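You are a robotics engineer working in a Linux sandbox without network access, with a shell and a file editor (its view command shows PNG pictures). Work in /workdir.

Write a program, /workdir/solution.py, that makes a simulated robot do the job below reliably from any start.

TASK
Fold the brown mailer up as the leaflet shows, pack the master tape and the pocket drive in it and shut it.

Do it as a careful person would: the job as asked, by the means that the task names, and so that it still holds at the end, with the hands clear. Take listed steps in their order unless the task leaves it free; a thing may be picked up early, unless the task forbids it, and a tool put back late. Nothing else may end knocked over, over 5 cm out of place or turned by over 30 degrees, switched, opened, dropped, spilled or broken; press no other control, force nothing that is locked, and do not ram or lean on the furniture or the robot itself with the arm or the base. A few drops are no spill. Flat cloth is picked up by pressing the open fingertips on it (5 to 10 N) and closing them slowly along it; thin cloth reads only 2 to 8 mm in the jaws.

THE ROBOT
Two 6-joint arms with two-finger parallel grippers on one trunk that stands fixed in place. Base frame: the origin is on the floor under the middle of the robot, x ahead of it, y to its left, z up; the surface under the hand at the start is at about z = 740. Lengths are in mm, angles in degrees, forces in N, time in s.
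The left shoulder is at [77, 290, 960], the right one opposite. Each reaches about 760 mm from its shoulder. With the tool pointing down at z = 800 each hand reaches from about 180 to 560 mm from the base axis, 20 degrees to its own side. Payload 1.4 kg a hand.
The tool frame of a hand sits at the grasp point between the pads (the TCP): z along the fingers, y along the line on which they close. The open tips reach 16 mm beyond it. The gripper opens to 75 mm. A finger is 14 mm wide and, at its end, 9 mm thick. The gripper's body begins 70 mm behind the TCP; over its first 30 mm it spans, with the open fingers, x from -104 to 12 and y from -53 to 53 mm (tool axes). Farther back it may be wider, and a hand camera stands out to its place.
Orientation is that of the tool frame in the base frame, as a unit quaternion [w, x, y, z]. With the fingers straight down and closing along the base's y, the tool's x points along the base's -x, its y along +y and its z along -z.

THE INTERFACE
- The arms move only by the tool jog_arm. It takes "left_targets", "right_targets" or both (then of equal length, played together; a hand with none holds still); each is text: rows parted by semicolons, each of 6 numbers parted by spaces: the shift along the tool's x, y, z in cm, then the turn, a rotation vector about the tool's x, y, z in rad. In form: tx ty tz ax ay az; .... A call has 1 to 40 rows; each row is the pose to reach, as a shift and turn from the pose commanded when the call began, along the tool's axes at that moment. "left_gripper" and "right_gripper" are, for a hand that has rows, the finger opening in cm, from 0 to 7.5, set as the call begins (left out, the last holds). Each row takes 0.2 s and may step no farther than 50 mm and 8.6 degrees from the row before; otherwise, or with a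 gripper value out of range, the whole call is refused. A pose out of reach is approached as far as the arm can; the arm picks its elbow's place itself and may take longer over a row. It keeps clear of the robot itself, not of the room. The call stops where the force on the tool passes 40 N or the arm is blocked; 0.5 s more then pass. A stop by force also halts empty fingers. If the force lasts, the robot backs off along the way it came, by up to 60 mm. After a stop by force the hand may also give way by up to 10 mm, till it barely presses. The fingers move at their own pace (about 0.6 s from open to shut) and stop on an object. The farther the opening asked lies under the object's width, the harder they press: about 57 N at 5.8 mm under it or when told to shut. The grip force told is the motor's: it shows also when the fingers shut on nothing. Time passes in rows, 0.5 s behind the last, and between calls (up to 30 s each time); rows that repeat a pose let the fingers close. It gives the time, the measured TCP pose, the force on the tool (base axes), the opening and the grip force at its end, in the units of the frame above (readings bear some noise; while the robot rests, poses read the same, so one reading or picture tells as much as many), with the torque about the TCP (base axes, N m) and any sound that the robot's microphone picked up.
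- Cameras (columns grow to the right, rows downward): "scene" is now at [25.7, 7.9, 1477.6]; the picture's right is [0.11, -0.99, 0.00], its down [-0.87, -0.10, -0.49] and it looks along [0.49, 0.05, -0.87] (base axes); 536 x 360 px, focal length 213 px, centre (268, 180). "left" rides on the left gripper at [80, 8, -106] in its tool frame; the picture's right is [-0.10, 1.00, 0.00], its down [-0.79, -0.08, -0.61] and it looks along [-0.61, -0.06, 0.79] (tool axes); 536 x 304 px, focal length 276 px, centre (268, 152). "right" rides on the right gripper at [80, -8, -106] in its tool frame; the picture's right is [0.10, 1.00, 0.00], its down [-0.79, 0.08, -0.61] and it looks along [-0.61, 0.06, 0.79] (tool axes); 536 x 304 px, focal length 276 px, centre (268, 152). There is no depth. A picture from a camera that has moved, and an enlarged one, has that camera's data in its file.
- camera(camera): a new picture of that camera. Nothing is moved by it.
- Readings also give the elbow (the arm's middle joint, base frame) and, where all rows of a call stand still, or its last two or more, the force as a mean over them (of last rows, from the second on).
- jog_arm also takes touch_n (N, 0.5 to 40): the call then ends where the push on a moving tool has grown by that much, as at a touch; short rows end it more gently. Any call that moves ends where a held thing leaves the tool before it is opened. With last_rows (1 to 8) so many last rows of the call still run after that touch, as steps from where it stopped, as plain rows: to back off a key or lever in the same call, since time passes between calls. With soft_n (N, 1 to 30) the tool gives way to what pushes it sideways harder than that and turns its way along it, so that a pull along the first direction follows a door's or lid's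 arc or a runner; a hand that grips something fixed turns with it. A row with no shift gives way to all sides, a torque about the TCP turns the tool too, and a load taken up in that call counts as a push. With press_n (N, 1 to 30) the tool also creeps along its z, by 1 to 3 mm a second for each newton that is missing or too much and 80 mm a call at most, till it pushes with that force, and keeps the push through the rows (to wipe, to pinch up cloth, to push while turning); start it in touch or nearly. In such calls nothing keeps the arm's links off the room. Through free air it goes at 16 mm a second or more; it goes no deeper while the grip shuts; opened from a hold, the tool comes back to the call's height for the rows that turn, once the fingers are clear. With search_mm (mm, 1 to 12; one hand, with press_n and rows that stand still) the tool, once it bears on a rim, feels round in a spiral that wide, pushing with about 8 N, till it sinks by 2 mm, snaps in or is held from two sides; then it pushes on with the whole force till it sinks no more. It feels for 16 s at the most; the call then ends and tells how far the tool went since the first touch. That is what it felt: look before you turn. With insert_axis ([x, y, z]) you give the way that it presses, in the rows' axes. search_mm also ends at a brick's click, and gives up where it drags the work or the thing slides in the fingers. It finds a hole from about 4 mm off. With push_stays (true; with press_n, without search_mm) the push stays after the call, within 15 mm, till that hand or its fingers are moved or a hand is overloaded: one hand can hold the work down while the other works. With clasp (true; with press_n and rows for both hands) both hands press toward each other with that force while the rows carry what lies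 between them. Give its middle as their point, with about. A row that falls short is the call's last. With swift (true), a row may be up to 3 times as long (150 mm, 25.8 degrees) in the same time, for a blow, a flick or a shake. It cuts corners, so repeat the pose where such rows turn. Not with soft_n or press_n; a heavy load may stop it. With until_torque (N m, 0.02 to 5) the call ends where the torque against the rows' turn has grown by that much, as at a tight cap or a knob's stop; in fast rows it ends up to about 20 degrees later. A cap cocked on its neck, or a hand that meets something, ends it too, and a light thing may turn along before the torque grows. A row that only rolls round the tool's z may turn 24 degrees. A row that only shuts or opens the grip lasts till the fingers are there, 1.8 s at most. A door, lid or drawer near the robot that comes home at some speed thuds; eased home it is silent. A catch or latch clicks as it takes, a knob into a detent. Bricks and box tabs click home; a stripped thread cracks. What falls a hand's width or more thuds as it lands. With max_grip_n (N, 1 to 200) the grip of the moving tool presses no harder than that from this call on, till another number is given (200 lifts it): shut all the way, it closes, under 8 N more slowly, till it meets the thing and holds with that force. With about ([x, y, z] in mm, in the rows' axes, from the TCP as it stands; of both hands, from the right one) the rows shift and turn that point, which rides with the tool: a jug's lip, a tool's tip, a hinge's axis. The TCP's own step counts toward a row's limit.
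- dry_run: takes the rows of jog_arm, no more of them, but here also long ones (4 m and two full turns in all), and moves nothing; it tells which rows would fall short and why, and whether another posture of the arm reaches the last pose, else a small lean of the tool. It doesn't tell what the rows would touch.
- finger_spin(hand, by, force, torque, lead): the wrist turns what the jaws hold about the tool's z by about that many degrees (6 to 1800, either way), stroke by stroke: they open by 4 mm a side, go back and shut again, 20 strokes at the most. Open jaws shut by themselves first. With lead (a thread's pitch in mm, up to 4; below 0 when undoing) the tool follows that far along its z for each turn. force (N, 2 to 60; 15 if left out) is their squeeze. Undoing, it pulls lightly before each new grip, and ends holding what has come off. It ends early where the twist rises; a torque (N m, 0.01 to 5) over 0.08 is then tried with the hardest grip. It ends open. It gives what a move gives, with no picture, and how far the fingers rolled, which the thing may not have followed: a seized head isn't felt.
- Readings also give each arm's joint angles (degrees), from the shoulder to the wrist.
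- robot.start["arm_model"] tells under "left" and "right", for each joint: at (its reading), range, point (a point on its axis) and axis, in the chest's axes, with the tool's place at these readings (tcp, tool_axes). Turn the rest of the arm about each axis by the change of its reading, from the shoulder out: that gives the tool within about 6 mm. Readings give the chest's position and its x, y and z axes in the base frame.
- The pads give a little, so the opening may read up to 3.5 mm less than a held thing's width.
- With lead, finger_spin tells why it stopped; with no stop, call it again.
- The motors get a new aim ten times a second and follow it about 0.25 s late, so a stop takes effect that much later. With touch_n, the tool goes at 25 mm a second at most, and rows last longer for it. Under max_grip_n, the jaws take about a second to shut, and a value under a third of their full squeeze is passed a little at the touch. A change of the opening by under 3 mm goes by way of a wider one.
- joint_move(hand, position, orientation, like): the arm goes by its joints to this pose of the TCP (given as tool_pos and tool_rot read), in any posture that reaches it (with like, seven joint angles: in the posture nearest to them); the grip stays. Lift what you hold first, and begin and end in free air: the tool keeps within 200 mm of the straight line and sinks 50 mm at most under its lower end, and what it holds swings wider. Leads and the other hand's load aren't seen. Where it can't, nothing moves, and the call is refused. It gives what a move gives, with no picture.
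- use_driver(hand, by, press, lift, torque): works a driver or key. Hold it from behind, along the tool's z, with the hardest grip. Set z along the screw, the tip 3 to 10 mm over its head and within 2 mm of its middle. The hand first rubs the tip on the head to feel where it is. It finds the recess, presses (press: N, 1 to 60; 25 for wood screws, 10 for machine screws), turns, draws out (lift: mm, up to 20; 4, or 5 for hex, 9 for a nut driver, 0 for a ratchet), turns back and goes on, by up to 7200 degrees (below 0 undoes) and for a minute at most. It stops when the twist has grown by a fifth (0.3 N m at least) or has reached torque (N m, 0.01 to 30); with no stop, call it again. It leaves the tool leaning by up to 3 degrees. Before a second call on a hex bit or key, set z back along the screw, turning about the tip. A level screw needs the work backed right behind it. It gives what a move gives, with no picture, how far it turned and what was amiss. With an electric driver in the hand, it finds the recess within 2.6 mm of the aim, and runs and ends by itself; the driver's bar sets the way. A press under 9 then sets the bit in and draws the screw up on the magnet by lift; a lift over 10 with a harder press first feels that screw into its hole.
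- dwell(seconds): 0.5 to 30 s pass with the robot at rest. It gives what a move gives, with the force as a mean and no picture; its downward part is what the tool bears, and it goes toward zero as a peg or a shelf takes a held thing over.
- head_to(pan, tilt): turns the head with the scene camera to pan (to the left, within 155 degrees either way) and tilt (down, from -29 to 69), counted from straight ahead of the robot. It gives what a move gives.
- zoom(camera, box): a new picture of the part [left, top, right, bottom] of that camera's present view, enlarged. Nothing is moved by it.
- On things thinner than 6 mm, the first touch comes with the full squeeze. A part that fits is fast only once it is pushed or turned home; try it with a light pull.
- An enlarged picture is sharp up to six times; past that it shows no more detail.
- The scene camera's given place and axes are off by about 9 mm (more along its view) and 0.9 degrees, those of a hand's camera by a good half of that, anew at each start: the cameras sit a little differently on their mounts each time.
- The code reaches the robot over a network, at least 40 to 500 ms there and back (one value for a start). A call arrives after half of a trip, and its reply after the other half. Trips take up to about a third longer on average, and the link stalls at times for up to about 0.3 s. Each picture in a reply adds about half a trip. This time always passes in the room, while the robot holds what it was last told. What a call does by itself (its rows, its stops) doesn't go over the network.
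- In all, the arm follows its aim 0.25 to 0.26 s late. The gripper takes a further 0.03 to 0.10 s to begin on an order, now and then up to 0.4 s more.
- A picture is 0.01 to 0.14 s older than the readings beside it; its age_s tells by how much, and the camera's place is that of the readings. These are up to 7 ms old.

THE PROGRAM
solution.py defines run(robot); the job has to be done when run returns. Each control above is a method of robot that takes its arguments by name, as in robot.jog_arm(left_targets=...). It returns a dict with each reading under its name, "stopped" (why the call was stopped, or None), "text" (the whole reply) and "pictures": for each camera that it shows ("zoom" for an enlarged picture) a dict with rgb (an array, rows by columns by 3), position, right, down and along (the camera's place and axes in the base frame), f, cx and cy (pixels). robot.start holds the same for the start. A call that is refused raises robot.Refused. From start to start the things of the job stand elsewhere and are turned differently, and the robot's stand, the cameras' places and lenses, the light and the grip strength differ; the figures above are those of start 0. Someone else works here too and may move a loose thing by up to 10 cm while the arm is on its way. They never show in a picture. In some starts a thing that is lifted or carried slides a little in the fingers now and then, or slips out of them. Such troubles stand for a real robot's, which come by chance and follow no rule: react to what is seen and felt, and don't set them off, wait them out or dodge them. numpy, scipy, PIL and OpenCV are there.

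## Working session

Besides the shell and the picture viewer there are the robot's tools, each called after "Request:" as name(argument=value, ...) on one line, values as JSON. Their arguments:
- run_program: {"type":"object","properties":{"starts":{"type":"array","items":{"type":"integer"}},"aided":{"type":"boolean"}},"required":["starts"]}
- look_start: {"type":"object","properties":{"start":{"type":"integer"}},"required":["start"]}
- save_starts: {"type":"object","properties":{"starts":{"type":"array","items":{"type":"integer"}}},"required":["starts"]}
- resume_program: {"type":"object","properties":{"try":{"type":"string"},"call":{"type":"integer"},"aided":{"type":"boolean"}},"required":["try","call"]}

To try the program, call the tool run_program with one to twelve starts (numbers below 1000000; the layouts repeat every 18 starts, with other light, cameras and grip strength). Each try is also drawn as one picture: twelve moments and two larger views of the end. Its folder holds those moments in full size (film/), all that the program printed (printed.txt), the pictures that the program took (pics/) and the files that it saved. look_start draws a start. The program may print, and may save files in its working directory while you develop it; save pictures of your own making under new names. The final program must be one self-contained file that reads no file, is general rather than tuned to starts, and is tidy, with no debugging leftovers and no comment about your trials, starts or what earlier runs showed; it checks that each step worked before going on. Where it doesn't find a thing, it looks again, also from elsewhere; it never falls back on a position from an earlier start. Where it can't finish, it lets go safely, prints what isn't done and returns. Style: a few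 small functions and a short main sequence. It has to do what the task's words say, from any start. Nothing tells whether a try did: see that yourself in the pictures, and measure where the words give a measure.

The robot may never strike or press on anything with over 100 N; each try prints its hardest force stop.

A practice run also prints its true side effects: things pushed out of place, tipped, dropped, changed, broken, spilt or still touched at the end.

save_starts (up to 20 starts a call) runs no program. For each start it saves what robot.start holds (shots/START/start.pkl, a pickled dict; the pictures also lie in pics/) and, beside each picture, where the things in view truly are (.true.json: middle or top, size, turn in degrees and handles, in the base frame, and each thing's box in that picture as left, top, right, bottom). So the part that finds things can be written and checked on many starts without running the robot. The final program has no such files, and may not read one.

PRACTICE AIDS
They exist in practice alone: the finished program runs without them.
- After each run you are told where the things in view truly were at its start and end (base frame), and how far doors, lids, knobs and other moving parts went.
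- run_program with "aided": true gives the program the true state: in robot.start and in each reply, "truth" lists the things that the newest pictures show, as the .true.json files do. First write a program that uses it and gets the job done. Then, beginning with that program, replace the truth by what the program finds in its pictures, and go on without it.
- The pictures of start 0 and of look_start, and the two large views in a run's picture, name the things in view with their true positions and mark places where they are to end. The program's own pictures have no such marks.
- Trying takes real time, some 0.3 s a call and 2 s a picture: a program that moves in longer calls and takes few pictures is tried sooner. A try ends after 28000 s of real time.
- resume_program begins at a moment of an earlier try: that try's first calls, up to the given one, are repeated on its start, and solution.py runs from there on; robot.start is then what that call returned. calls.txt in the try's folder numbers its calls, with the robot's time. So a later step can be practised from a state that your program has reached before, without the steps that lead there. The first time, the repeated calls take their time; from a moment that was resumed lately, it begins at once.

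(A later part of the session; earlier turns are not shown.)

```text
truly, parts that move: brown mailer right outer wall turns from 90 (shut) to 0 (open) degrees: -0 at the start, -0.1 to 90.4 on the way, 89.6 at the end; brown mailer right wall top turns from 90 (shut) to 0 (open) degrees: -0 at the start, -0 to 97.7 on the way, 81 at the end; brown mailer right inner wall turns from 90 (shut) to 0 (open) degrees: -0 at the start, -0 to 110.8 on the way, 98.3 at the end; brown mailer right front ear turns from 90 (shut) to 0 (open) degrees: -0 at the start, -19.7 to 169.9 on the way, 89.7 at the end; brown mailer right back ear turns from 90 (shut) to 0 (open) degrees: -0 at the start, -0.5 to 147.8 on the way, 89.5 at the end; brown mailer right lid wing turns from 90 (shut) to 0 (open) degrees: -0 at the start, -0.3 to 172 on the way, 101.7 at the end; brown mailer front wall turns from 90 (shut) to 0 (open) degrees: -0 at the start, -0 to 145.4 on the way, 89.5 at the end; brown mailer back wall turns from 90 (shut) to 0 (open) degrees: -0.1 at the start, -0.1 to 91.3 on the way, 90.9 at the end

start 57: the program ran to its end; ended at 1040 s after 495 calls; force stops 0; side effects: none; picture: runs/055_start57/film.png
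truly, at the start (base frame, mm): brown mailer middle [311.0, 96.0, 742.0], turned 54.0 degrees; master tape middle [423.0, -137.0, 748.0], turned -99.0 degrees; brown mailer inside top [308.0, 98.0, 743.0], turned 54.0 degrees; pocket drive middle [607.0, 62.0, 748.0], turned -12.0 degrees; brown mailer right back ear middle [306.0, 226.0, 742.0], turned to -0.0 degrees (shut 90.0, open 0.0); brown mailer back wall middle [245.0, 144.0, 742.0], turned to -0.1 degrees (shut 90.0, open 0.0); brown mailer right lid wing middle [236.0, 268.0, 742.0], turned to -0.0 degrees (shut 90.0, open 0.0); brown mailer right outer wall middle [378.0, 187.0, 742.0], turned to -0.0 degrees (shut 90.0, open 0.0); brown mailer lid middle [180.0, 192.0, 742.0], turned to -0.0 degrees (shut 90.0, open 0.0); brown mailer right wall top middle [398.0, 215.0, 742.0], turned to -0.0 degrees (shut 90.0, open 0.0); brown mailer right inner wall middle [418.0, 241.0, 742.0], turned to -0.0 degrees (shut 90.0, open 0.0); brown mailer right front ear middle [436.0, 131.0, 742.0], turned to 0.0 degrees (shut 90.0, open 0.0); brown mailer left back ear middle [185.0, 60.0, 742.0], turned to -0.0 degrees (shut 90.0, open 0.0); brown mailer front wall middle [377.0, 47.0, 742.0], turned to -0.0 degrees (shut 90.0, open 0.0); brown mailer left outer wall middle [243.0, 4.0, 742.0], turned to -0.0 degrees (shut 90.0, open 0.0); brown mailer left wall top middle [223.0, -24.0, 742.0], turned to -0.0 degrees (shut 90.0, open 0.0)
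truly, at the end (base frame, mm): brown mailer middle [397.0, 14.0, 741.0], turned -90.0 degrees; brown mailer inside top [401.0, 14.0, 743.0], turned -90.0 degrees; brown mailer left wall top middle [397.0, 94.0, 803.0], turned to 78.3 degrees (shut 90.0, open 0.0); brown mailer left outer wall middle [397.0, 98.0, 772.0], turned to 89.7 degrees (shut 90.0, open 0.0); brown mailer left inner wall middle [397.0, 91.0, 774.0], turned to 100.9 degrees (shut 90.0, open 0.0); brown mailer left lid wing middle [399.0, 83.0, 778.0], turned to 99.2 degrees (shut 90.0, open 0.0); mailer leaflet middle [460.0, 471.0, 873.0], turned -42.0 degrees; brown mailer right wall top middle [397.0, -66.0, 803.0], turned to 80.9 degrees (shut 90.0, open 0.0); brown mailer left back ear middle [425.0, 94.0, 770.0], turned to 89.5 degrees (shut 90.0, open 0.0); brown mailer right outer wall middle [397.0, -69.0, 772.0], turned to 89.6 degrees (shut 90.0, open 0.0); brown mailer right inner wall middle [397.0, -62.0, 774.0], turned to 98.3 degrees (shut 90.0, open 0.0); brown mailer right lid wing middle [399.0, -55.0, 778.0], turned to 98.2 degrees (shut 90.0, open 0.0); brown mailer right back ear middle [425.0, -66.0, 770.0], turned to 89.5 degrees (shut 90.0, open 0.0); brown mailer lid middle [398.0, 14.0, 800.0], turned to 92.1 degrees (shut 90.0, open 0.0); brown mailer front wall middle [345.0, 14.0, 772.0], turned to 89.9 degrees (shut 90.0, open 0.0); brown mailer tuck flap middle [348.0, 14.0, 771.0], turned to 87.4 degrees (shut 90.0, open 0.0)
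truly, parts that move: brown mailer right back ear turns from 90 (shut) to 0 (open) degrees: -0 at the start, -2.2 to 147.5 on the way, 89.5 at the end; brown mailer back wall turns from 90 (shut) to 0 (open) degrees: -0.1 at the start, -0.1 to 91.3 on the way, 90.6 at the end; brown mailer right lid wing turns from 90 (shut) to 0 (open) degrees: -0 at the start, -1.1 to 172 on the way, 98.2 at the end; brown mailer right outer wall turns from 90 (shut) to 0 (open) degrees: -0 at the start, -0.1 to 90.4 on the way, 89.6 at the end; brown mailer lid turns from 90 (shut) to 0 (open) degrees: -0 at the start, -4.1 to 92.1 on the way, 92.1 at the end; brown mailer right wall top turns from 90 (shut) to 0 (open) degrees: -0 at the start, -0.3 to 97.1 on the way, 80.9 at the end; brown mailer right inner wall turns from 90 (shut) to 0 (open) degrees: -0 at the start, -0 to 111.4 on the way, 98.3 at the end; brown mailer right front ear turns from 90 (shut) to 0 (open) degrees: 0 at the start, -17.8 to 170.4 on the way, 89.5 at the end

start 58: the program ran to its end; ended at 1003 s after 442 calls; force stops 0; side effects: none; picture: runs/055_start58/film.png
truly, at the start (base frame, mm): brown mailer middle [279.0, 92.0, 741.0], turned -73.0 degrees; master tape middle [237.0, -158.0, 748.0], turned -5.0 degrees; brown mailer inside top [283.0, 93.0, 743.0], turned -73.0 degrees; pocket drive middle [297.0, -307.0, 748.0], turned -138.0 degrees; brown mailer front wall middle [201.0, 68.0, 741.0], turned to 0.0 degrees (shut 90.0, open 0.0); brown mailer right outer wall middle [312.0, -18.0, 741.0], turned to -0.0 degrees (shut 90.0, open 0.0); brown mailer right front ear middle [232.0, -30.0, 741.0], turned to -0.0 degrees (shut 90.0, open 0.0); brown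 mailer right inner wall middle [331.0, -82.0, 741.0], turned to -0.0 degrees (shut 90.0, open 0.0); brown mailer back wall middle [358.0, 115.0, 741.0], turned to -0.0 degrees (shut 90.0, open 0.0); brown mailer left front ear middle [173.0, 167.0, 741.0], turned to -0.0 degrees (shut 90.0, open 0.0); brown mailer left outer wall middle [247.0, 201.0, 741.0], turned to -0.0 degrees (shut 90.0, open 0.0); brown mailer right wall top middle [322.0, -50.0, 741.0], turned to -0.0 degrees (shut 90.0, open 0.0); brown mailer right back ear middle [386.0, 16.0, 741.0], turned to 0.0 degrees (shut 90.0, open 0.0); brown mailer left back ear middle [327.0, 213.0, 741.0], turned to 0.0 degrees (shut 90.0, open 0.0); brown mailer left wall top middle [237.0, 233.0, 741.0], turned to -0.0 degrees (shut 90.0, open 0.0); brown mailer lid middle [435.0, 138.0, 741.0], turned to -0.0 degrees (shut 90.0, open 0.0)
truly, at the end (base frame, mm): brown mailer middle [298.0, -40.0, 741.0], turned -66.0 degrees; master tape middle [307.0, -32.0, 751.0], turned 116.0 degrees; brown mailer inside top [302.0, -39.0, 743.0], turned -66.0 degrees; pocket drive middle [306.0, -35.0, 768.0], turned -63.0 degrees; brown mailer right lid wing middle [325.0, -108.0, 811.0], turned to 89.8 degrees (shut 90.0, open 0.0); brown mailer right wall top middle [332.0, -113.0, 803.0], turned to 80.4 degrees (shut 90.0, open 0.0); brown mailer right front ear middle [301.0, -127.0, 773.0], turned to 89.7 degrees (shut 90.0, open 0.0); brown mailer right outer wall middle [333.0, -116.0, 772.0], turned to 89.6 degrees (shut 90.0, open 0.0); brown mailer right inner wall middle [330.0, -110.0, 774.0], turned to 98.8 degrees (shut 90.0, open 0.0); brown mailer tuck flap middle [257.0, -59.0, 833.0], turned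 to 95.3 degrees (shut 90.0, open 0.0); brown mailer right back ear middle [357.0, -102.0, 770.0], turned to 89.5 degrees (shut 90.0, open 0.0); brown mailer lid middle [306.0, -37.0, 830.0], turned to 56.0 degrees (shut 90.0, open 0.0); green plug middle [373.0, 441.0, 746.0], turned -90.0 degrees; green synth lead middle [278.0, 462.0, 743.0]; brown mailer left wall top middle [265.0, 33.0, 803.0], turned to 80.4 degrees (shut 90.0, open 0.0); brown mailer front wall middle [248.0, -63.0, 771.0], turned to 82.2 degrees (shut 90.0, open 0.0)
truly, parts that move: brown mailer front wall turns from 90 (shut) to 0 (open) degrees: 0 at the start, 0 to 144.9 on the way, 82.2 at the end; brown mailer right outer wall turns from 90 (shut) to 0 (open) degrees: -0 at the start, -0.1 to 90.4 on the way, 89.6 at the end; brown mailer right front ear turns from 90 (shut) to 0 (open) degrees: -0 at the start, -18.6 to 169.4 on the way, 89.7 at the end; brown mailer right inner wall turns from 90 (shut) to 0 (open) degrees: -0 at the start, -0 to 112.1 on the way, 98.8 at the end; brown mailer back wall turns from 90 (shut) to 0 (open) degrees: -0 at the start, -0 to 91.3 on the way, 91.2 at the end; brown mailer left front ear turns from 90 (shut) to 0 (open) degrees: -0 at the start, -18.6 to 169.2 on the way, 89.7 at the end; brown mailer left outer wall turns from 90 (shut) to 0 (open) degrees: -0 at the start, -0 to 90.5 on the way, 89.6 at the end; brown mailer right wall top turns from 90 (shut) to 0 (open) degrees: -0 at the start, -0.2 to 97.1 on the way, 80.4 at the end

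start 60: the program ran to its end; ended at 932 s after 384 calls; force stops 0; side effects: none; picture: runs/055_start60/film.png
truly, at the start (base frame, mm): brown mailer middle [357.0, 153.0, 741.0], turned -126.0 degrees; master tape middle [305.0, -124.0, 748.0], turned -37.0 degrees; brown mailer inside top [360.0, 150.0, 743.0], turned -126.0 degrees; pocket drive middle [491.0, -264.0, 748.0], turned -94.0 degrees; brown mailer right inner wall middle [250.0, 7.0, 741.0], turned to -0.0 degrees (shut 90.0, open 0.0); brown mailer right back ear middle [361.0, 22.0, 741.0], turned to 0.0 degrees (shut 90.0, open 0.0); brown mailer right wall top middle [269.0, 34.0, 741.0], turned to -0.0 degrees (shut 90.0, open 0.0); brown mailer right lid wing middle [432.0, -20.0, 741.0], turned to 0.0 degrees (shut 90.0, open 0.0); brown mailer right outer wall middle [289.0, 61.0, 741.0], turned to -0.0 degrees (shut 90.0, open 0.0); brown mailer front wall middle [291.0, 201.0, 741.0], turned to 0.0 degrees (shut 90.0, open 0.0); brown mailer right front ear middle [231.0, 118.0, 741.0], turned to -0.0 degrees (shut 90.0, open 0.0); brown mailer back wall middle [423.0, 104.0, 741.0], turned to -0.0 degrees (shut 90.0, open 0.0); brown mailer left front ear middle [353.0, 283.0, 741.0], turned to -0.0 degrees (shut 90.0, open 0.0); brown mailer left outer wall middle [425.0, 245.0, 741.0], turned to -0.0 degrees (shut 90.0, open 0.0); brown mailer lid middle [488.0, 56.0, 741.0], turned to -0.0 degrees (shut 90.0, open 0.0); brown mailer left back ear middle [483.0, 187.0, 741.0], turned to 0.0 degrees (shut 90.0, open 0.0)
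truly, at the end (base frame, mm): brown mailer middle [390.0, 19.0, 741.0], turned -95.0 degrees; brown mailer inside top [394.0, 19.0, 743.0], turned -95.0 degrees; brown mailer left wall top middle [397.0, 99.0, 803.0], turned to 79.8 degrees (shut 90.0, open 0.0); brown mailer left front ear middle [368.0, 102.0, 771.0], turned to 89.7 degrees (shut 90.0, open 0.0); brown mailer left outer wall middle [397.0, 103.0, 772.0], turned to 89.6 degrees (shut 90.0, open 0.0); brown mailer left inner wall middle [397.0, 95.0, 774.0], turned to 99.4 degrees (shut 90.0, open 0.0); brown mailer right wall top middle [383.0, -61.0, 803.0], turned to 80.9 degrees (shut 90.0, open 0.0); brown mailer left lid wing middle [398.0, 87.0, 778.0], turned to 100.9 degrees (shut 90.0, open 0.0); brown mailer left back ear middle [425.0, 97.0, 770.0], turned to 89.5 degrees (shut 90.0, open 0.0); brown mailer right front ear middle [354.0, -58.0, 771.0], turned to 89.8 degrees (shut 90.0, open 0.0); brown mailer right outer wall middle [383.0, -64.0, 772.0], turned to 89.6 degrees (shut 90.0, open 0.0); brown mailer right inner wall middle [384.0, -57.0, 774.0], turned to 98.4 degrees (shut 90.0, open 0.0); brown mailer right lid wing middle [385.0, -53.0, 778.0], turned to 89.5 degrees (shut 90.0, open 0.0); brown mailer right back ear middle [412.0, -63.0, 770.0], turned to 89.5 degrees (shut 90.0, open 0.0); green plug middle [373.0, 491.0, 746.0], turned -90.0 degrees; brown mailer lid middle [391.0, 19.0, 800.0], turned to 91.6 degrees (shut 90.0, open 0.0)
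truly, parts that move: brown mailer right inner wall turns from 90 (shut) to 0 (open) degrees: -0 at the start, -0.1 to 112 on the way, 98.4 at the end; brown mailer right back ear turns from 90 (shut) to 0 (open) degrees: 0 at the start, -0.6 to 146.7 on the way, 89.5 at the end; brown mailer right wall top turns from 90 (shut) to 0 (open) degrees: -0 at the start, -0.4 to 98.4 on the way, 80.9 at the end; brown mailer right lid wing turns from 90 (shut) to 0 (open) degrees: 0 at the start, -0.4 to 171.3 on the way, 89.5 at the end; brown mailer right outer wall turns from 90 (shut) to 0 (open) degrees: -0 at the start, -0.1 to 90.4 on the way, 89.6 at the end; brown mailer front wall turns from 90 (shut) to 0 (open) degrees: 0 at the start, 0 to 146.3 on the way, 89.4 at the end; brown mailer right front ear turns from 90 (shut) to 0 (open) degrees: -0 at the start, -22.1 to 170.9 on the way, 89.8 at the end; brown mailer back wall turns from 90 (shut) to 0 (open) degrees: -0 at the start, -0 to 91.3 on the way, 91 at the end

start 64: the program ran to its end; ended at 926 s after 408 calls; force stops 0; side effects: none; picture: runs/055_start64/film.png
truly, at the start (base frame, mm): brown mailer middle [430.0, 68.0, 742.0], turned -70.0 degrees; master tape middle [344.0, -147.0, 748.0], turned 101.0 degrees; brown mailer inside top [434.0, 69.0, 743.0], turned -70.0 degrees; pocket drive middle [567.0, -172.0, 748.0], turned -165.0 degrees; brown mailer left front ear middle [320.0, 137.0, 742.0], turned to -0.0 degrees (shut 90.0, open 0.0); brown mailer left outer wall middle [392.0, 175.0, 742.0], turned to -0.0 degrees (shut 90.0, open 0.0); brown mailer left wall top middle [380.0, 207.0, 742.0], turned to -0.0 degrees (shut 90.0, open 0.0); brown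 mailer left inner wall middle [369.0, 238.0, 742.0], turned to -0.0 degrees (shut 90.0, open 0.0); brown mailer front wall middle [353.0, 40.0, 742.0], turned to -0.0 degrees (shut 90.0, open 0.0); brown mailer right front ear middle [389.0, -56.0, 742.0], turned to -0.0 degrees (shut 90.0, open 0.0); brown mailer right inner wall middle [491.0, -102.0, 742.0], turned to -0.0 degrees (shut 90.0, open 0.0); brown mailer left back ear middle [472.0, 191.0, 742.0], turned to -0.0 degrees (shut 90.0, open 0.0); brown mailer right wall top middle [480.0, -71.0, 742.0], turned to -0.0 degrees (shut 90.0, open 0.0); brown mailer right outer wall middle [469.0, -40.0, 742.0], turned to -0.0 degrees (shut 90.0, open 0.0); brown mailer back wall middle [508.0, 95.0, 742.0], turned to -0.0 degrees (shut 90.0, open 0.0); brown mailer left lid wing middle [551.0, 211.0, 742.0], turned to -0.0 degrees (shut 90.0, open 0.0)
truly, at the end (base frame, mm): brown mailer middle [389.0, 16.0, 741.0], turned -91.0 degrees; brown mailer inside top [393.0, 16.0, 743.0], turned -91.0 degrees; brown mailer left wall top middle [390.0, 96.0, 803.0], turned to 80.2 degrees (shut 90.0, open 0.0); brown mailer left front ear middle [361.0, 96.0, 771.0], turned to 89.5 degrees (shut 90.0, open 0.0); brown mailer left outer wall middle [390.0, 99.0, 772.0], turned to 89.6 degrees (shut 90.0, open 0.0); brown mailer left inner wall middle [390.0, 92.0, 774.0], turned to 99.0 degrees (shut 90.0, open 0.0); brown mailer left lid wing middle [391.0, 83.0, 778.0], turned to 101.2 degrees (shut 90.0, open 0.0); brown mailer left back ear middle [418.0, 95.0, 770.0], turned to 89.5 degrees (shut 90.0, open 0.0); brown mailer right wall top middle [388.0, -65.0, 803.0], turned to 80.3 degrees (shut 90.0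, open 0.0); brown mailer right outer wall middle [388.0, -68.0, 772.0], turned to 89.6 degrees (shut 90.0, open 0.0); green synth lead middle [378.0, 462.0, 743.0]; brown mailer right inner wall middle [388.0, -61.0, 774.0], turned to 98.9 degrees (shut 90.0, open 0.0); brown mailer right lid wing middle [390.0, -53.0, 778.0], turned to 98.2 degrees (shut 90.0, open 0.0); brown mailer right back ear middle [417.0, -65.0, 770.0], turned to 89.5 degrees (shut 90.0, open 0.0); brown mailer lid middle [390.0, 16.0, 800.0], turned to 91.6 degrees (shut 90.0, open 0.0); green plug middle [473.0, 441.0, 746.0], turned -90.0 degrees
truly, parts that move: brown mailer left front ear turns from 90 (shut) to 0 (open) degrees: -0 at the start, -19.5 to 162.1 on the way, 89.5 at the end; brown mailer left outer wall turns from 90 (shut) to 0 (open) degrees: -0 at the start, -0.1 to 90.4 on the way, 89.6 at the end; brown mailer left wall top turns from 90 (shut) to 0 (open) degrees: -0 at the start, -0 to 97.9 on the way, 80.2 at the end; brown mailer left inner wall turns from 90 (shut) to 0 (open) degrees: -0 at the start, -0 to 111.4 on the way, 99 at the end; brown mailer front wall turns from 90 (shut) to 0 (open) degrees: -0 at the start, -0 to 145.3 on the way, 89.4 at the end; brown mailer right front ear turns from 90 (shut) to 0 (open) degrees: -0 at the start, -19.5 to 167 on the way, 89.7 at the end; brown mailer right inner wall turns from 90 (shut) to 0 (open) degrees: -0 at the start, -0.1 to 111.4 on the way, 98.9 at the end; brown mailer left back ear turns from 90 (shut) to 0 (open) degrees: -0 at the start, -0.2 to 148.3 on the way, 89.5 at the end

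start 68: the program ran to its end; ended at 905 s after 397 calls; force stops 0; side effects: none; picture: runs/055_start68/film.png
truly, at the start (base frame, mm): brown mailer middle [364.0, 100.0, 742.0], turned 28.0 degrees; master tape middle [298.0, -122.0, 748.0], turned 127.0 degrees; brown mailer inside top [362.0, 104.0, 743.0], turned 28.0 degrees; pocket drive middle [498.0, -187.0, 748.0], turned 101.0 degrees; brown mailer back wall middle [326.0, 173.0, 742.0], turned to -0.1 degrees (shut 90.0, open 0.0); brown mailer right back ear middle [417.0, 219.0, 742.0], turned to -0.0 degrees (shut 90.0, open 0.0); brown mailer lid middle [288.0, 244.0, 742.0], turned to -0.0 degrees (shut 90.0, open 0.0); brown mailer right outer wall middle [465.0, 153.0, 742.0], turned to -0.0 degrees (shut 90.0, open 0.0); brown mailer left front ear middle [310.0, -18.0, 742.0], turned to -0.0 degrees (shut 90.0, open 0.0); brown mailer right lid wing middle [372.0, 288.0, 742.0], turned to -0.0 degrees (shut 90.0, open 0.0); brown mailer left back ear middle [235.0, 124.0, 742.0], turned to -0.0 degrees (shut 90.0, open 0.0); brown mailer right wall top middle [495.0, 169.0, 742.0], turned to -0.0 degrees (shut 90.0, open 0.0); brown mailer front wall middle [401.0, 28.0, 742.0], turned to -0.0 degrees (shut 90.0, open 0.0); brown mailer left outer wall middle [262.0, 48.0, 742.0], turned to -0.0 degrees (shut 90.0, open 0.0); brown mailer left lid wing middle [205.0, 201.0, 742.0], turned to -0.0 degrees (shut 90.0, open 0.0); brown mailer right front ear middle [492.0, 76.0, 742.0], turned to -0.0 degrees (shut 90.0, open 0.0)
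truly, at the end (base frame, mm): brown mailer middle [398.0, 20.0, 741.0], turned -93.0 degrees; master tape middle [309.0, -360.0, 748.0], turned 126.0 degrees; brown mailer inside top [402.0, 19.0, 743.0], turned -93.0 degrees; pocket drive middle [488.0, -256.0, 748.0], turned 98.0 degrees; brown mailer left wall top middle [404.0, 141.0, 793.0], turned to 44.1 degrees (shut 90.0, open 0.0); brown mailer left inner wall middle [402.0, 112.0, 805.0], turned to 66.3 degrees (shut 90.0, open 0.0); brown mailer left lid wing middle [456.0, 111.0, 852.0], turned to -3.7 degrees (shut 90.0, open 0.0); brown mailer left outer wall middle [403.0, 122.0, 765.0], turned to 51.3 degrees (shut 90.0, open 0.0); brown mailer left front ear middle [371.0, 101.0, 772.0], turned to 89.6 degrees (shut 90.0, open 0.0); brown mailer right lid wing middle [446.0, -77.0, 853.0], turned to -0.1 degrees (shut 90.0, open 0.0); brown mailer right wall top middle [394.0, -60.0, 803.0], turned to 78.7 degrees (shut 90.0, open 0.0); brown mailer left back ear middle [431.0, 100.0, 771.0], turned to 85.7 degrees (shut 90.0, open 0.0); brown mailer right outer wall middle [394.0, -64.0, 772.0], turned to 89.6 degrees (shut 90.0, open 0.0); brown mailer tuck flap middle [449.0, 17.0, 929.0], turned to 0.5 degrees (shut 90.0, open 0.0); brown mailer right inner wall middle [395.0, -57.0, 774.0], turned to 100.5 degrees (shut 90.0, open 0.0); brown mailer right back ear middle [424.0, -62.0, 771.0], turned to 89.5 degrees (shut 90.0, open 0.0)
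truly, parts that move: brown mailer back wall turns from 90 (shut) to 0 (open) degrees: -0.1 at the start, -0.1 to 86.6 on the way, 86.1 at the end; brown mailer right back ear turns from 90 (shut) to 0 (open) degrees: -0 at the start, -0.6 to 151.7 on the way, 89.5 at the end; brown mailer lid turns from 90 (shut) to 0 (open) degrees: -0 at the start, -3 to 14.1 on the way, 1.2 at the end; brown mailer right outer wall turns from 90 (shut) to 0 (open) degrees: -0 at the start, -0.1 to 90.8 on the way, 89.6 at the end; brown mailer left front ear turns from 90 (shut) to 0 (open) degrees: -0 at the start, -17.9 to 169.5 on the way, 89.6 at the end; brown mailer right lid wing turns from 90 (shut) to 0 (open) degrees: -0 at the start, -0.4 to 1.9 on the way, -0.1 at the end; brown mailer left back ear turns from 90 (shut) to 0 (open) degrees: -0 at the start, -0.5 to 146.6 on the way, 85.7 at the end; brown mailer right wall top turns from 90 (shut) to 0 (open) degrees: -0 at the start, -0.1 to 91.7 on the way, 78.7 at the end

start 69: the program ran to its end; ended at 1101 s after 451 calls; force stops 0; side effects: none; picture: runs/055_start69/film.png
truly, at the start (base frame, mm): brown mailer middle [367.0, 123.0, 742.0], turned -22.0 degrees; master tape middle [579.0, -128.0, 748.0], turned 136.0 degrees; brown mailer inside top [369.0, 127.0, 743.0], turned -22.0 degrees; pocket drive middle [557.0, 59.0, 751.0], turned -160.0 degrees; brown mailer back wall middle [398.0, 199.0, 741.0], turned to 0.0 degrees (shut 90.0, open 0.0); brown mailer left back ear middle [302.0, 236.0, 741.0], turned to 0.0 degrees (shut 90.0, open 0.0); brown mailer left outer wall middle [262.0, 165.0, 742.0], turned to -0.0 degrees (shut 90.0, open 0.0); brown mailer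 left wall top middle [230.0, 178.0, 741.0], turned to -0.0 degrees (shut 90.0, open 0.0); brown mailer left lid wing middle [340.0, 309.0, 741.0], turned to 0.0 degrees (shut 90.0, open 0.0); brown mailer lid middle [428.0, 274.0, 741.0], turned to -0.0 degrees (shut 90.0, open 0.0); brown mailer left inner wall middle [199.0, 190.0, 741.0], turned to -0.0 degrees (shut 90.0, open 0.0); brown mailer left front ear middle [242.0, 86.0, 742.0], turned to -0.0 degrees (shut 90.0, open 0.0); brown mailer front wall middle [337.0, 47.0, 742.0], turned to -0.0 degrees (shut 90.0, open 0.0); brown mailer right back ear middle [492.0, 160.0, 741.0], turned to 0.0 degrees (shut 90.0, open 0.0); brown mailer right outer wall middle [473.0, 81.0, 742.0], turned to 0.0 degrees (shut 90.0, open 0.0); brown mailer right lid wing middle [515.0, 239.0, 741.0], turned to 0.0 degrees (shut 90.0, open 0.0)
truly, at the end (base frame, mm): brown mailer middle [376.0, 32.0, 741.0], turned -90.0 degrees; brown mailer inside top [380.0, 32.0, 743.0], turned -90.0 degrees; pocket drive middle [379.0, 29.0, 768.0], turned -89.0 degrees; brown mailer left wall top middle [376.0, 112.0, 803.0], turned to 78.4 degrees (shut 90.0, open 0.0); brown mailer left outer wall middle [376.0, 115.0, 772.0], turned to 89.7 degrees (shut 90.0, open 0.0); brown mailer left inner wall middle [376.0, 108.0, 774.0], turned to 100.7 degrees (shut 90.0, open 0.0); brown mailer left lid wing middle [378.0, 100.0, 778.0], turned to 99.3 degrees (shut 90.0, open 0.0); brown mailer left back ear middle [405.0, 112.0, 770.0], turned to 89.5 degrees (shut 90.0, open 0.0); brown mailer right wall top middle [376.0, -48.0, 803.0], turned to 80.8 degrees (shut 90.0, open 0.0); brown mailer right front ear middle [347.0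, -48.0, 771.0], turned to 89.8 degrees (shut 90.0, open 0.0); brown mailer right outer wall middle [376.0, -52.0, 772.0], turned to 89.6 degrees (shut 90.0, open 0.0); brown mailer lid middle [377.0, 32.0, 800.0], turned to 92.1 degrees (shut 90.0, open 0.0); brown mailer right inner wall middle [376.0, -45.0, 774.0], turned to 98.4 degrees (shut 90.0, open 0.0); brown mailer right lid wing middle [378.0, -37.0, 778.0], turned to 98.9 degrees (shut 90.0, open 0.0); brown mailer front wall middle [325.0, 32.0, 772.0], turned to 89.9 degrees (shut 90.0, open 0.0); brown mailer tuck flap middle [328.0, 32.0, 771.0], turned to 87.4 degrees (shut 90.0, open 0.0)
truly, parts that move: brown mailer back wall turns from 90 (shut) to 0 (open) degrees: 0 at the start, -0.4 to 91.3 on the way, 90.6 at the end; brown mailer left back ear turns from 90 (shut) to 0 (open) degrees: 0 at the start, -2.2 to 147.1 on the way, 89.5 at the end; brown mailer left outer wall turns from 90 (shut) to 0 (open) degrees: -0 at the start, -0 to 90.6 on the way, 89.7 at the end; brown mailer left wall top turns from 90 (shut) to 0 (open) degrees: -0 at the start, -0 to 92.3 on the way, 78.4 at the end; brown mailer left lid wing turns from 90 (shut) to 0 (open) degrees: 0 at the start, -20.5 to 169.3 on the way, 99.3 at the end; brown mailer lid turns from 90 (shut) to 0 (open) degrees: -0 at the start, -4 to 92.1 on the way, 92.1 at the end; brown mailer left inner wall turns from 90 (shut) to 0 (open) degrees: -0 at the start, -0 to 111.8 on the way, 100.7 at the end; brown mailer left front ear turns from 90 (shut) to 0 (open) degrees: -0 at the start, -19.5 to 169.6 on the way, 89.7 at the end

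start 71: the program ran to its end; ended at 1034 s after 393 calls; force stops 0; side effects: none; picture: runs/055_start71/film.png
truly, at the start (base frame, mm): brown mailer middle [397.0, 154.0, 741.0], turned -116.0 degrees; master tape middle [545.0, -265.0, 748.0], turned -12.0 degrees; brown mailer inside top [400.0, 152.0, 743.0], turned -116.0 degrees; pocket drive middle [508.0, -141.0, 748.0], turned -53.0 degrees; brown mailer front wall middle [324.0, 190.0, 741.0], turned to 0.0 degrees (shut 90.0, open 0.0); brown mailer right front ear middle [279.0, 98.0, 741.0], turned to -0.0 degrees (shut 90.0, open 0.0); brown mailer left front ear middle [370.0, 282.0, 741.0], turned to -0.0 degrees (shut 90.0, open 0.0); brown mailer right outer wall middle [346.0, 52.0, 741.0], turned to -0.0 degrees (shut 90.0, open 0.0); brown mailer left outer wall middle [447.0, 256.0, 741.0], turned to -0.0 degrees (shut 90.0, open 0.0); brown mailer back wall middle [470.0, 118.0, 741.0], turned to -0.0 degrees (shut 90.0, open 0.0); brown mailer right wall top middle [331.0, 22.0, 741.0], turned to -0.0 degrees (shut 90.0, open 0.0); brown mailer left wall top middle [462.0, 287.0, 741.0], turned to -0.0 degrees (shut 90.0, open 0.0); brown mailer right back ear middle [424.0, 27.0, 741.0], turned to 0.0 degrees (shut 90.0, open 0.0); brown mailer left back ear middle [514.0, 210.0, 741.0], turned to 0.0 degrees (shut 90.0, open 0.0); brown mailer right inner wall middle [317.0, -8.0, 741.0], turned to -0.0 degrees (shut 90.0, open 0.0); brown mailer left inner wall middle [477.0, 316.0, 741.0], turned to -0.0 degrees (shut 90.0, open 0.0)
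truly, at the end (base frame, mm): brown mailer middle [392.0, 21.0, 741.0], turned -86.0 degrees; brown mailer inside top [396.0, 21.0, 743.0], turned -86.0 degrees; brown mailer left wall top middle [386.0, 101.0, 803.0], turned to 81.5 degrees (shut 90.0, open 0.0); brown mailer left front ear middle [356.0, 98.0, 771.0], turned to 89.5 degrees (shut 90.0, open 0.0); brown mailer left outer wall middle [385.0, 104.0, 772.0], turned to 89.6 degrees (shut 90.0, open 0.0); brown mailer left inner wall middle [386.0, 97.0, 774.0], turned to 97.7 degrees (shut 90.0, open 0.0); brown mailer right wall top middle [398.0, -59.0, 803.0], turned to 81.4 degrees (shut 90.0, open 0.0); brown mailer left lid wing middle [388.0, 89.0, 778.0], turned to 98.1 degrees (shut 90.0, open 0.0); brown mailer left back ear middle [414.0, 103.0, 770.0], turned to 89.5 degrees (shut 90.0, open 0.0); brown mailer right front ear middle [369.0, -62.0, 771.0], turned to 89.5 degrees (shut 90.0, open 0.0); brown mailer right outer wall middle [398.0, -63.0, 772.0], turned to 89.6 degrees (shut 90.0, open 0.0); brown mailer right inner wall middle [398.0, -56.0, 774.0], turned to 97.9 degrees (shut 90.0, open 0.0); brown mailer right lid wing middle [399.0, -47.0, 778.0], turned to 99.6 degrees (shut 90.0, open 0.0); brown mailer right back ear middle [426.0, -57.0, 770.0], turned to 89.5 degrees (shut 90.0, open 0.0); brown mailer lid middle [392.0, 21.0, 800.0], turned to 91.5 degrees (shut 90.0, open 0.0); green synth lead middle [378.0, 512.0, 743.0]
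truly, parts that move: brown mailer front wall turns from 90 (shut) to 0 (open) degrees: 0 at the start, 0 to 146.1 on the way, 89.3 at the end; brown mailer right front ear turns from 90 (shut) to 0 (open) degrees: -0 at the start, -21.7 to 170.3 on the way, 89.5 at the end; brown mailer left front ear turns from 90 (shut) to 0 (open) degrees: -0 at the start, -21.7 to 170.1 on the way, 89.5 at the end; brown mailer right outer wall turns from 90 (shut) to 0 (open) degrees: -0 at the start, -0.1 to 90.4 on the way, 89.6 at the end; brown mailer left outer wall turns from 90 (shut) to 0 (open) degrees: -0 at the start, -0.2 to 90.4 on the way, 89.6 at the end; brown mailer back wall turns from 90 (shut) to 0 (open) degrees: -0 at the start, -0 to 91.3 on the way, 91.1 at the end; brown mailer right wall top turns from 90 (shut) to 0 (open) degrees: -0 at the start, -0.3 to 98.5 on the way, 81.4 at the end; brown mailer left wall top turns from 90 (shut) to 0 (open) degrees: -0 at the start, -0.1 to 98.1 on the way, 81.5 at the end

start 75: the program ran to its end; ended at 1158 s after 501 calls; force stops 0; side effects: none; picture: runs/055_start75/film.png
truly, at the start (base frame, mm): brown mailer middle [311.0, 96.0, 742.0], turned 54.0 degrees; master tape middle [423.0, -137.0, 748.0], turned -99.0 degrees; brown mailer inside top [308.0, 98.0, 743.0], turned 54.0 degrees; pocket drive middle [607.0, 62.0, 748.0], turned -12.0 degrees; brown mailer right outer wall middle [378.0, 187.0, 742.0], turned to -0.0 degrees (shut 90.0, open 0.0); brown mailer right wall top middle [398.0, 215.0, 742.0], turned to -0.0 degrees (shut 90.0, open 0.0); brown mailer right back ear middle [306.0, 226.0, 742.0], turned to -0.0 degrees (shut 90.0, open 0.0);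 brown mailer left front ear middle [315.0, -35.0, 742.0], turned to -0.0 degrees (shut 90.0, open 0.0); brown mailer right inner wall middle [418.0, 241.0, 742.0], turned to -0.0 degrees (shut 90.0, open 0.0); brown mailer right front ear middle [436.0, 131.0, 742.0], turned to 0.0 degrees (shut 90.0, open 0.0); brown mailer back wall middle [245.0, 144.0, 742.0], turned to -0.1 degrees (shut 90.0, open 0.0); brown mailer left inner wall middle [204.0, -50.0, 742.0], turned to -0.0 degrees (shut 90.0, open 0.0); brown mailer left wall top middle [223.0, -24.0, 742.0], turned to -0.0 degrees (shut 90.0, open 0.0); brown mailer front wall middle [377.0, 47.0, 742.0], turned to -0.0 degrees (shut 90.0, open 0.0); brown mailer left outer wall middle [243.0, 4.0, 742.0], turned to -0.0 degrees (shut 90.0, open 0.0); brown mailer right lid wing middle [236.0, 268.0, 742.0], turned to -0.0 degrees (shut 90.0, open 0.0)
truly, at the end (base frame, mm): brown mailer middle [398.0, 17.0, 741.0], turned -90.0 degrees; brown mailer inside top [402.0, 17.0, 743.0], turned -90.0 degrees; brown mailer left wall top middle [398.0, 97.0, 803.0], turned to 80.6 degrees (shut 90.0, open 0.0); brown mailer left outer wall middle [398.0, 100.0, 772.0], turned to 89.6 degrees (shut 90.0, open 0.0); brown mailer left inner wall middle [398.0, 93.0, 774.0], turned to 98.6 degrees (shut 90.0, open 0.0); brown mailer left lid wing middle [400.0, 85.0, 778.0], turned to 99.6 degrees (shut 90.0, open 0.0); mailer leaflet middle [460.0, 471.0, 873.0], turned -42.0 degrees; brown mailer right wall top middle [398.0, -63.0, 803.0], turned to 80.3 degrees (shut 90.0, open 0.0); brown mailer left back ear middle [426.0, 97.0, 770.0], turned to 89.5 degrees (shut 90.0, open 0.0); brown mailer right outer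 wall middle [398.0, -67.0, 772.0], turned to 89.6 degrees (shut 90.0, open 0.0); brown mailer right inner wall middle [398.0, -60.0, 774.0], turned to 98.9 degrees (shut 90.0, open 0.0); brown mailer right lid wing middle [400.0, -52.0, 778.0], turned to 97.2 degrees (shut 90.0, open 0.0); brown mailer right back ear middle [427.0, -63.0, 770.0], turned to 89.5 degrees (shut 90.0, open 0.0); brown mailer lid middle [399.0, 17.0, 800.0], turned to 91.9 degrees (shut 90.0, open 0.0); brown mailer front wall middle [346.0, 17.0, 772.0], turned to 89.7 degrees (shut 90.0, open 0.0); brown mailer tuck flap middle [349.0, 17.0, 771.0], turned to 87.6 degrees (shut 90.0, open 0.0)
truly, parts that move: brown mailer right outer wall turns from 90 (shut) to 0 (open) degrees: -0 at the start, -0.1 to 90.4 on the way, 89.6 at the end; brown mailer right wall top turns from 90 (shut) to 0 (open) degrees: -0 at the start, -0.3 to 97.5 on the way, 80.3 at the end; brown mailer right back ear turns from 90 (shut) to 0 (open) degrees: -0 at the start, -0.2 to 143.4 on the way, 89.5 at the end; brown mailer left front ear turns from 90 (shut) to 0 (open) degrees: -0 at the start, -18.6 to 168.5 on the way, 89.5 at the end; brown mailer right inner wall turns from 90 (shut) to 0 (open) degrees: -0 at the start, -0 to 110.9 on the way, 98.9 at the end; brown mailer right front ear turns from 90 (shut) to 0 (open) degrees: 0 at the start, -18.6 to 166 on the way, 89.5 at the end; brown mailer back wall turns from 90 (shut) to 0 (open) degrees: -0.1 at the start, -0.1 to 91.3 on the way, 90.8 at the end; brown mailer left inner wall turns from 90 (shut) to 0 (open) degrees: -0 at the start, -0 to 112.1 on the way, 98.6 at the end

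start 87: the program ran to its end; ended at 981 s after 437 calls; force stops 0; side effects: none; picture: runs/055_start87/film.png
truly, at the start (base frame, mm): brown mailer middle [367.0, 123.0, 742.0], turned -22.0 degrees; master tape middle [579.0, -128.0, 748.0], turned 136.0 degrees; brown mailer inside top [369.0, 127.0, 743.0], turned -22.0 degrees; pocket drive middle [557.0, 59.0, 751.0], turned -160.0 degrees; brown mailer left outer wall middle [262.0, 165.0, 742.0], turned to -0.0 degrees (shut 90.0, open 0.0); brown mailer left wall top middle [230.0, 178.0, 741.0], turned to -0.0 degrees (shut 90.0, open 0.0); brown mailer left back ear middle [302.0, 236.0, 741.0], turned to 0.0 degrees (shut 90.0, open 0.0); brown mailer left inner wall middle [199.0, 190.0, 741.0], turned to -0.0 degrees (shut 90.0, open 0.0); brown mailer left front ear middle [242.0, 86.0, 742.0], turned to -0.0 degrees (shut 90.0, open 0.0); brown mailer back wall middle [398.0, 199.0, 741.0], turned to 0.0 degrees (shut 90.0, open 0.0); brown mailer front wall middle [337.0, 47.0, 742.0], turned to -0.0 degrees (shut 90.0, open 0.0); brown mailer left lid wing middle [340.0, 309.0, 741.0], turned to 0.0 degrees (shut 90.0, open 0.0); brown mailer lid middle [428.0, 274.0, 741.0], turned to -0.0 degrees (shut 90.0, open 0.0); brown mailer right outer wall middle [473.0, 81.0, 742.0], turned to 0.0 degrees (shut 90.0, open 0.0); brown mailer right back ear middle [492.0, 160.0, 741.0], turned to 0.0 degrees (shut 90.0, open 0.0); brown mailer right front ear middle [433.0, 10.0, 742.0], turned to -0.0 degrees (shut 90.0, open 0.0)
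truly, at the end (base frame, mm): brown mailer middle [392.0, 28.0, 741.0], turned -87.0 degrees; brown mailer inside top [396.0, 28.0, 743.0], turned -87.0 degrees; brown mailer left wall top middle [387.0, 108.0, 803.0], turned to 80.7 degrees (shut 90.0, open 0.0); brown mailer left front ear middle [359.0, 107.0, 770.0], turned to 89.5 degrees (shut 90.0, open 0.0); brown mailer left outer wall middle [387.0, 111.0, 772.0], turned to 89.6 degrees (shut 90.0, open 0.0); brown mailer left inner wall middle [387.0, 104.0, 774.0], turned to 98.5 degrees (shut 90.0, open 0.0); brown mailer left lid wing middle [393.0, 97.0, 778.0], turned to 99.3 degrees (shut 90.0, open 0.0); brown mailer left back ear middle [417.0, 110.0, 771.0], turned to 89.4 degrees (shut 90.0, open 0.0); brown mailer right wall top middle [396.0, -52.0, 803.0], turned to 80.4 degrees (shut 90.0, open 0.0); brown mailer right front ear middle [368.0, -53.0, 770.0], turned to 89.5 degrees (shut 90.0, open 0.0); brown mailer right outer wall middle [396.0, -55.0, 772.0], turned to 89.6 degrees (shut 90.0, open 0.0); brown mailer right inner wall middle [396.0, -48.0, 774.0], turned to 98.8 degrees (shut 90.0, open 0.0); brown mailer right lid wing middle [400.0, -40.0, 778.0], turned to 98.1 degrees (shut 90.0, open 0.0); brown mailer lid middle [395.0, 28.0, 800.0], turned to 94.7 degrees (shut 90.0, open 0.0); brown mailer right back ear middle [426.0, -50.0, 771.0], turned to 89.4 degrees (shut 90.0, open 0.0); brown mailer front wall middle [341.0, 25.0, 772.0], turned to 91.2 degrees (shut 90.0, open 0.0)
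truly, parts that move: brown mailer left outer wall turns from 90 (shut) to 0 (open) degrees: -0 at the start, -0 to 90.4 on the way, 89.6 at the end; brown mailer left wall top turns from 90 (shut) to 0 (open) degrees: -0 at the start, -0.3 to 98.8 on the way, 80.7 at the end; brown mailer left back ear turns from 90 (shut) to 0 (open) degrees: 0 at the start, -1 to 145.9 on the way, 89.4 at the end; brown mailer left inner wall turns from 90 (shut) to 0 (open) degrees: -0 at the start, -0 to 111.7 on the way, 98.5 at the end; brown mailer left front ear turns from 90 (shut) to 0 (open) degrees: -0 at the start, -19.4 to 170.7 on the way, 89.5 at the end; brown mailer back wall turns from 90 (shut) to 0 (open) degrees: 0 at the start, -0.1 to 91.7 on the way, 88 at the end; brown mailer front wall turns from 90 (shut) to 0 (open) degrees: -0 at the start, -0 to 145.3 on the way, 91.2 at the end; brown mailer left lid wing turns from 90 (shut) to 0 (open) degrees: 0 at the start, -25.2 to 172 on the way, 99.3 at the end
```

```bash
cd /workdir; for d in runs/055_start*; do echo == $d; grep -E '^(FAILED|GAVE|DONE|end|STOPPED)|leant|passed its limit' $d/log.txt | cut -c1-150; done
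```

```text
== runs/055_start54
FAILED the fingers missed the pocket drive #39 t=104 box [476  83 742] -16/0  R [  99.6 -225.    -1.4] F [ 0.3 -0.4 -3.4] op 0.0 L [-170.3  154.8  328
STOPPED stopped in row 1 (right hand): the held thing left the tool; the commanded pose is now the measured one
FAILED the left wall is caught #261 t=697 box [394  21 754] -92/9  R [81.7 57.  61.1] F [ -2.5  -0.6 -10.7] op 2.2 L [-259.9  -18.6    5.4] F [-0.2 -0
end       #438 t=1107 box [403  12 741] -90/0 fw=90? bw=91? l=92? tf=88? llw=101 rlw=101
DONE
== runs/055_start55
STOPPED stopped in row 1 (right hand): the held thing left the tool; the commanded pose is now the measured one
end       #402 t=905 box [389  19 741] -93/0 fw=89? bw=91? l=92? tf=88? llw=98 rlw=102?
DONE
== runs/055_start56
STOPPED stopped in row 1 (right hand): the held thing left the tool; the commanded pose is now the measured one
end       #379 t=930 box [382  18 741] -91/0 fw=90? bw=91? l=92 tf=88? llw=99 rlw=102?
DONE
== runs/055_start57
STOPPED stopped in row 1 (right hand): the held thing left the tool; the commanded pose is now the measured one
STOPPED stopped in row 1 (right hand): the held thing left the tool; the commanded pose is now the measured one
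STOPPED stopped in row 1 (right hand): the held thing left the tool; the commanded pose is now the measured one
end       #494 t=1039 box [397  14 741] -90/0 fw=90? bw=91? l=92? tf=87? llw=99 rlw=98
DONE
== runs/055_start58
STOPPED stopped in row 2 (right hand): the held thing left the tool; the commanded pose is now the measured one
STOPPED stopped in row 1 (right hand): the held thing left the tool; the commanded pose is now the measured one
STOPPED stopped in row 1 (right hand): the held thing left the tool; the commanded pose is now the measured one
STOPPED stopped in row 5 (right hand): the held thing left the tool; the commanded pose is now the measured one
STOPPED stopped in row 5 (right hand): the held thing left the tool; the commanded pose is now the measured one
GAVE UP Failed could not tuck the lid in
== runs/055_start60
end       #383 t=931 box [390  19 741] -95/0 fw=89? bw=91? l=92? tf=88? llw=101 rlw=90
DONE
== runs/055_start64
STOPPED stopped in row 3 (left hand): the held thing left the tool; the commanded pose is now the measured one
STOPPED stopped in row 1 (left hand): the held thing left the tool; the commanded pose is now the measured one
STOPPED stopped in row 2 (left hand): the held thing left the tool; the commanded pose is now the measured one
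STOPPED stopped in row 1 (left hand): the held thing left the tool; the commanded pose is now the measured one
end       #407 t=924 box [389  16 741] -91/0 fw=89? bw=91? l=92? tf=88? llw=101 rlw=98
DONE
== runs/055_start68
STOPPED stopped in row 3 (left hand): the held thing left the tool; the commanded pose is now the measured one
STOPPED stopped in row 3 (left hand): the held thing left the tool; the commanded pose is now the measured one
STOPPED stopped in row 3 (left hand): the held thing left the tool; the commanded pose is now the measured one
STOPPED stopped in row 3 (left hand): the held thing left the tool; the commanded pose is now the measured one
FAILED the left wall is caught #332 t=773 box [399  17 742] -91/0  R [56.6 58.4 89.9] F [ -0.2   0.5 -14.7] op 2.2 L [-120.8   -8.8  103.2] F [ 0.1 -0
FAILED the left wall is caught #351 t=815 box [397  18 742] -92/0  R [58.3 56.9 90.1] F [ -0.6   0.8 -15.2] op 2.3 L [-136.4   -8.1   76.1] F [-0.2 -0
FAILED the left wall is caught #370 t=853 box [396  18 742] -92/0  R [54.9 54.1 90.4] F [ -0.4   0.7 -14.7] op 2.3 L [-125.6   -9.2   75.4] F [-0.5 -0
FAILED the left wall is caught #389 t=891 box [398  19 742] -93/0  R [53.8 51.2 91.8] F [ -0.4   0.9 -14.8] op 2.2 L [-125.4   -9.1   73.4] F [-0.2 -0
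GAVE UP Failed could not fold the left wall
== runs/055_start69
STOPPED stopped in row 3 (left hand): the held thing left the tool; the commanded pose is now the measured one
STOPPED stopped in row 1 (right hand): the held thing left the tool; the commanded pose is now the measured one
end       #450 t=1099 box [376  32 741] -90/0 fw=90? bw=91? l=92 tf=87? llw=99 rlw=99
DONE
== runs/055_start71
STOPPED stopped in row 1 (right hand): the held thing left the tool; the commanded pose is now the measured one
STOPPED stopped in row 1 (right hand): the held thing left the tool; the commanded pose is now the measured one
STOPPED stopped in row 1 (right hand): the held thing left the tool; the commanded pose is now the measured one
end       #392 t=1031 box [392  21 741] -86/0 fw=89? bw=91? l=92? tf=88? llw=98 rlw=100
DONE
== runs/055_start75
STOPPED stopped in row 4 (right hand): the held thing left the tool; the commanded pose is now the measured one
STOPPED stopped in row 1 (right hand): the held thing left the tool; the commanded pose is now the measured one
end       #500 t=1156 box [398  17 741] -90/0 fw=90? bw=91? l=92? tf=88? llw=100 rlw=97
DONE
== runs/055_start87
STOPPED stopped in row 1 (right hand): the held thing left the tool; the commanded pose is now the measured one
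end       #436 t=980 box [392  28 741] -87/0 fw=91? bw=88? l=95 tf=85? llw=99 rlw=98
DONE
```

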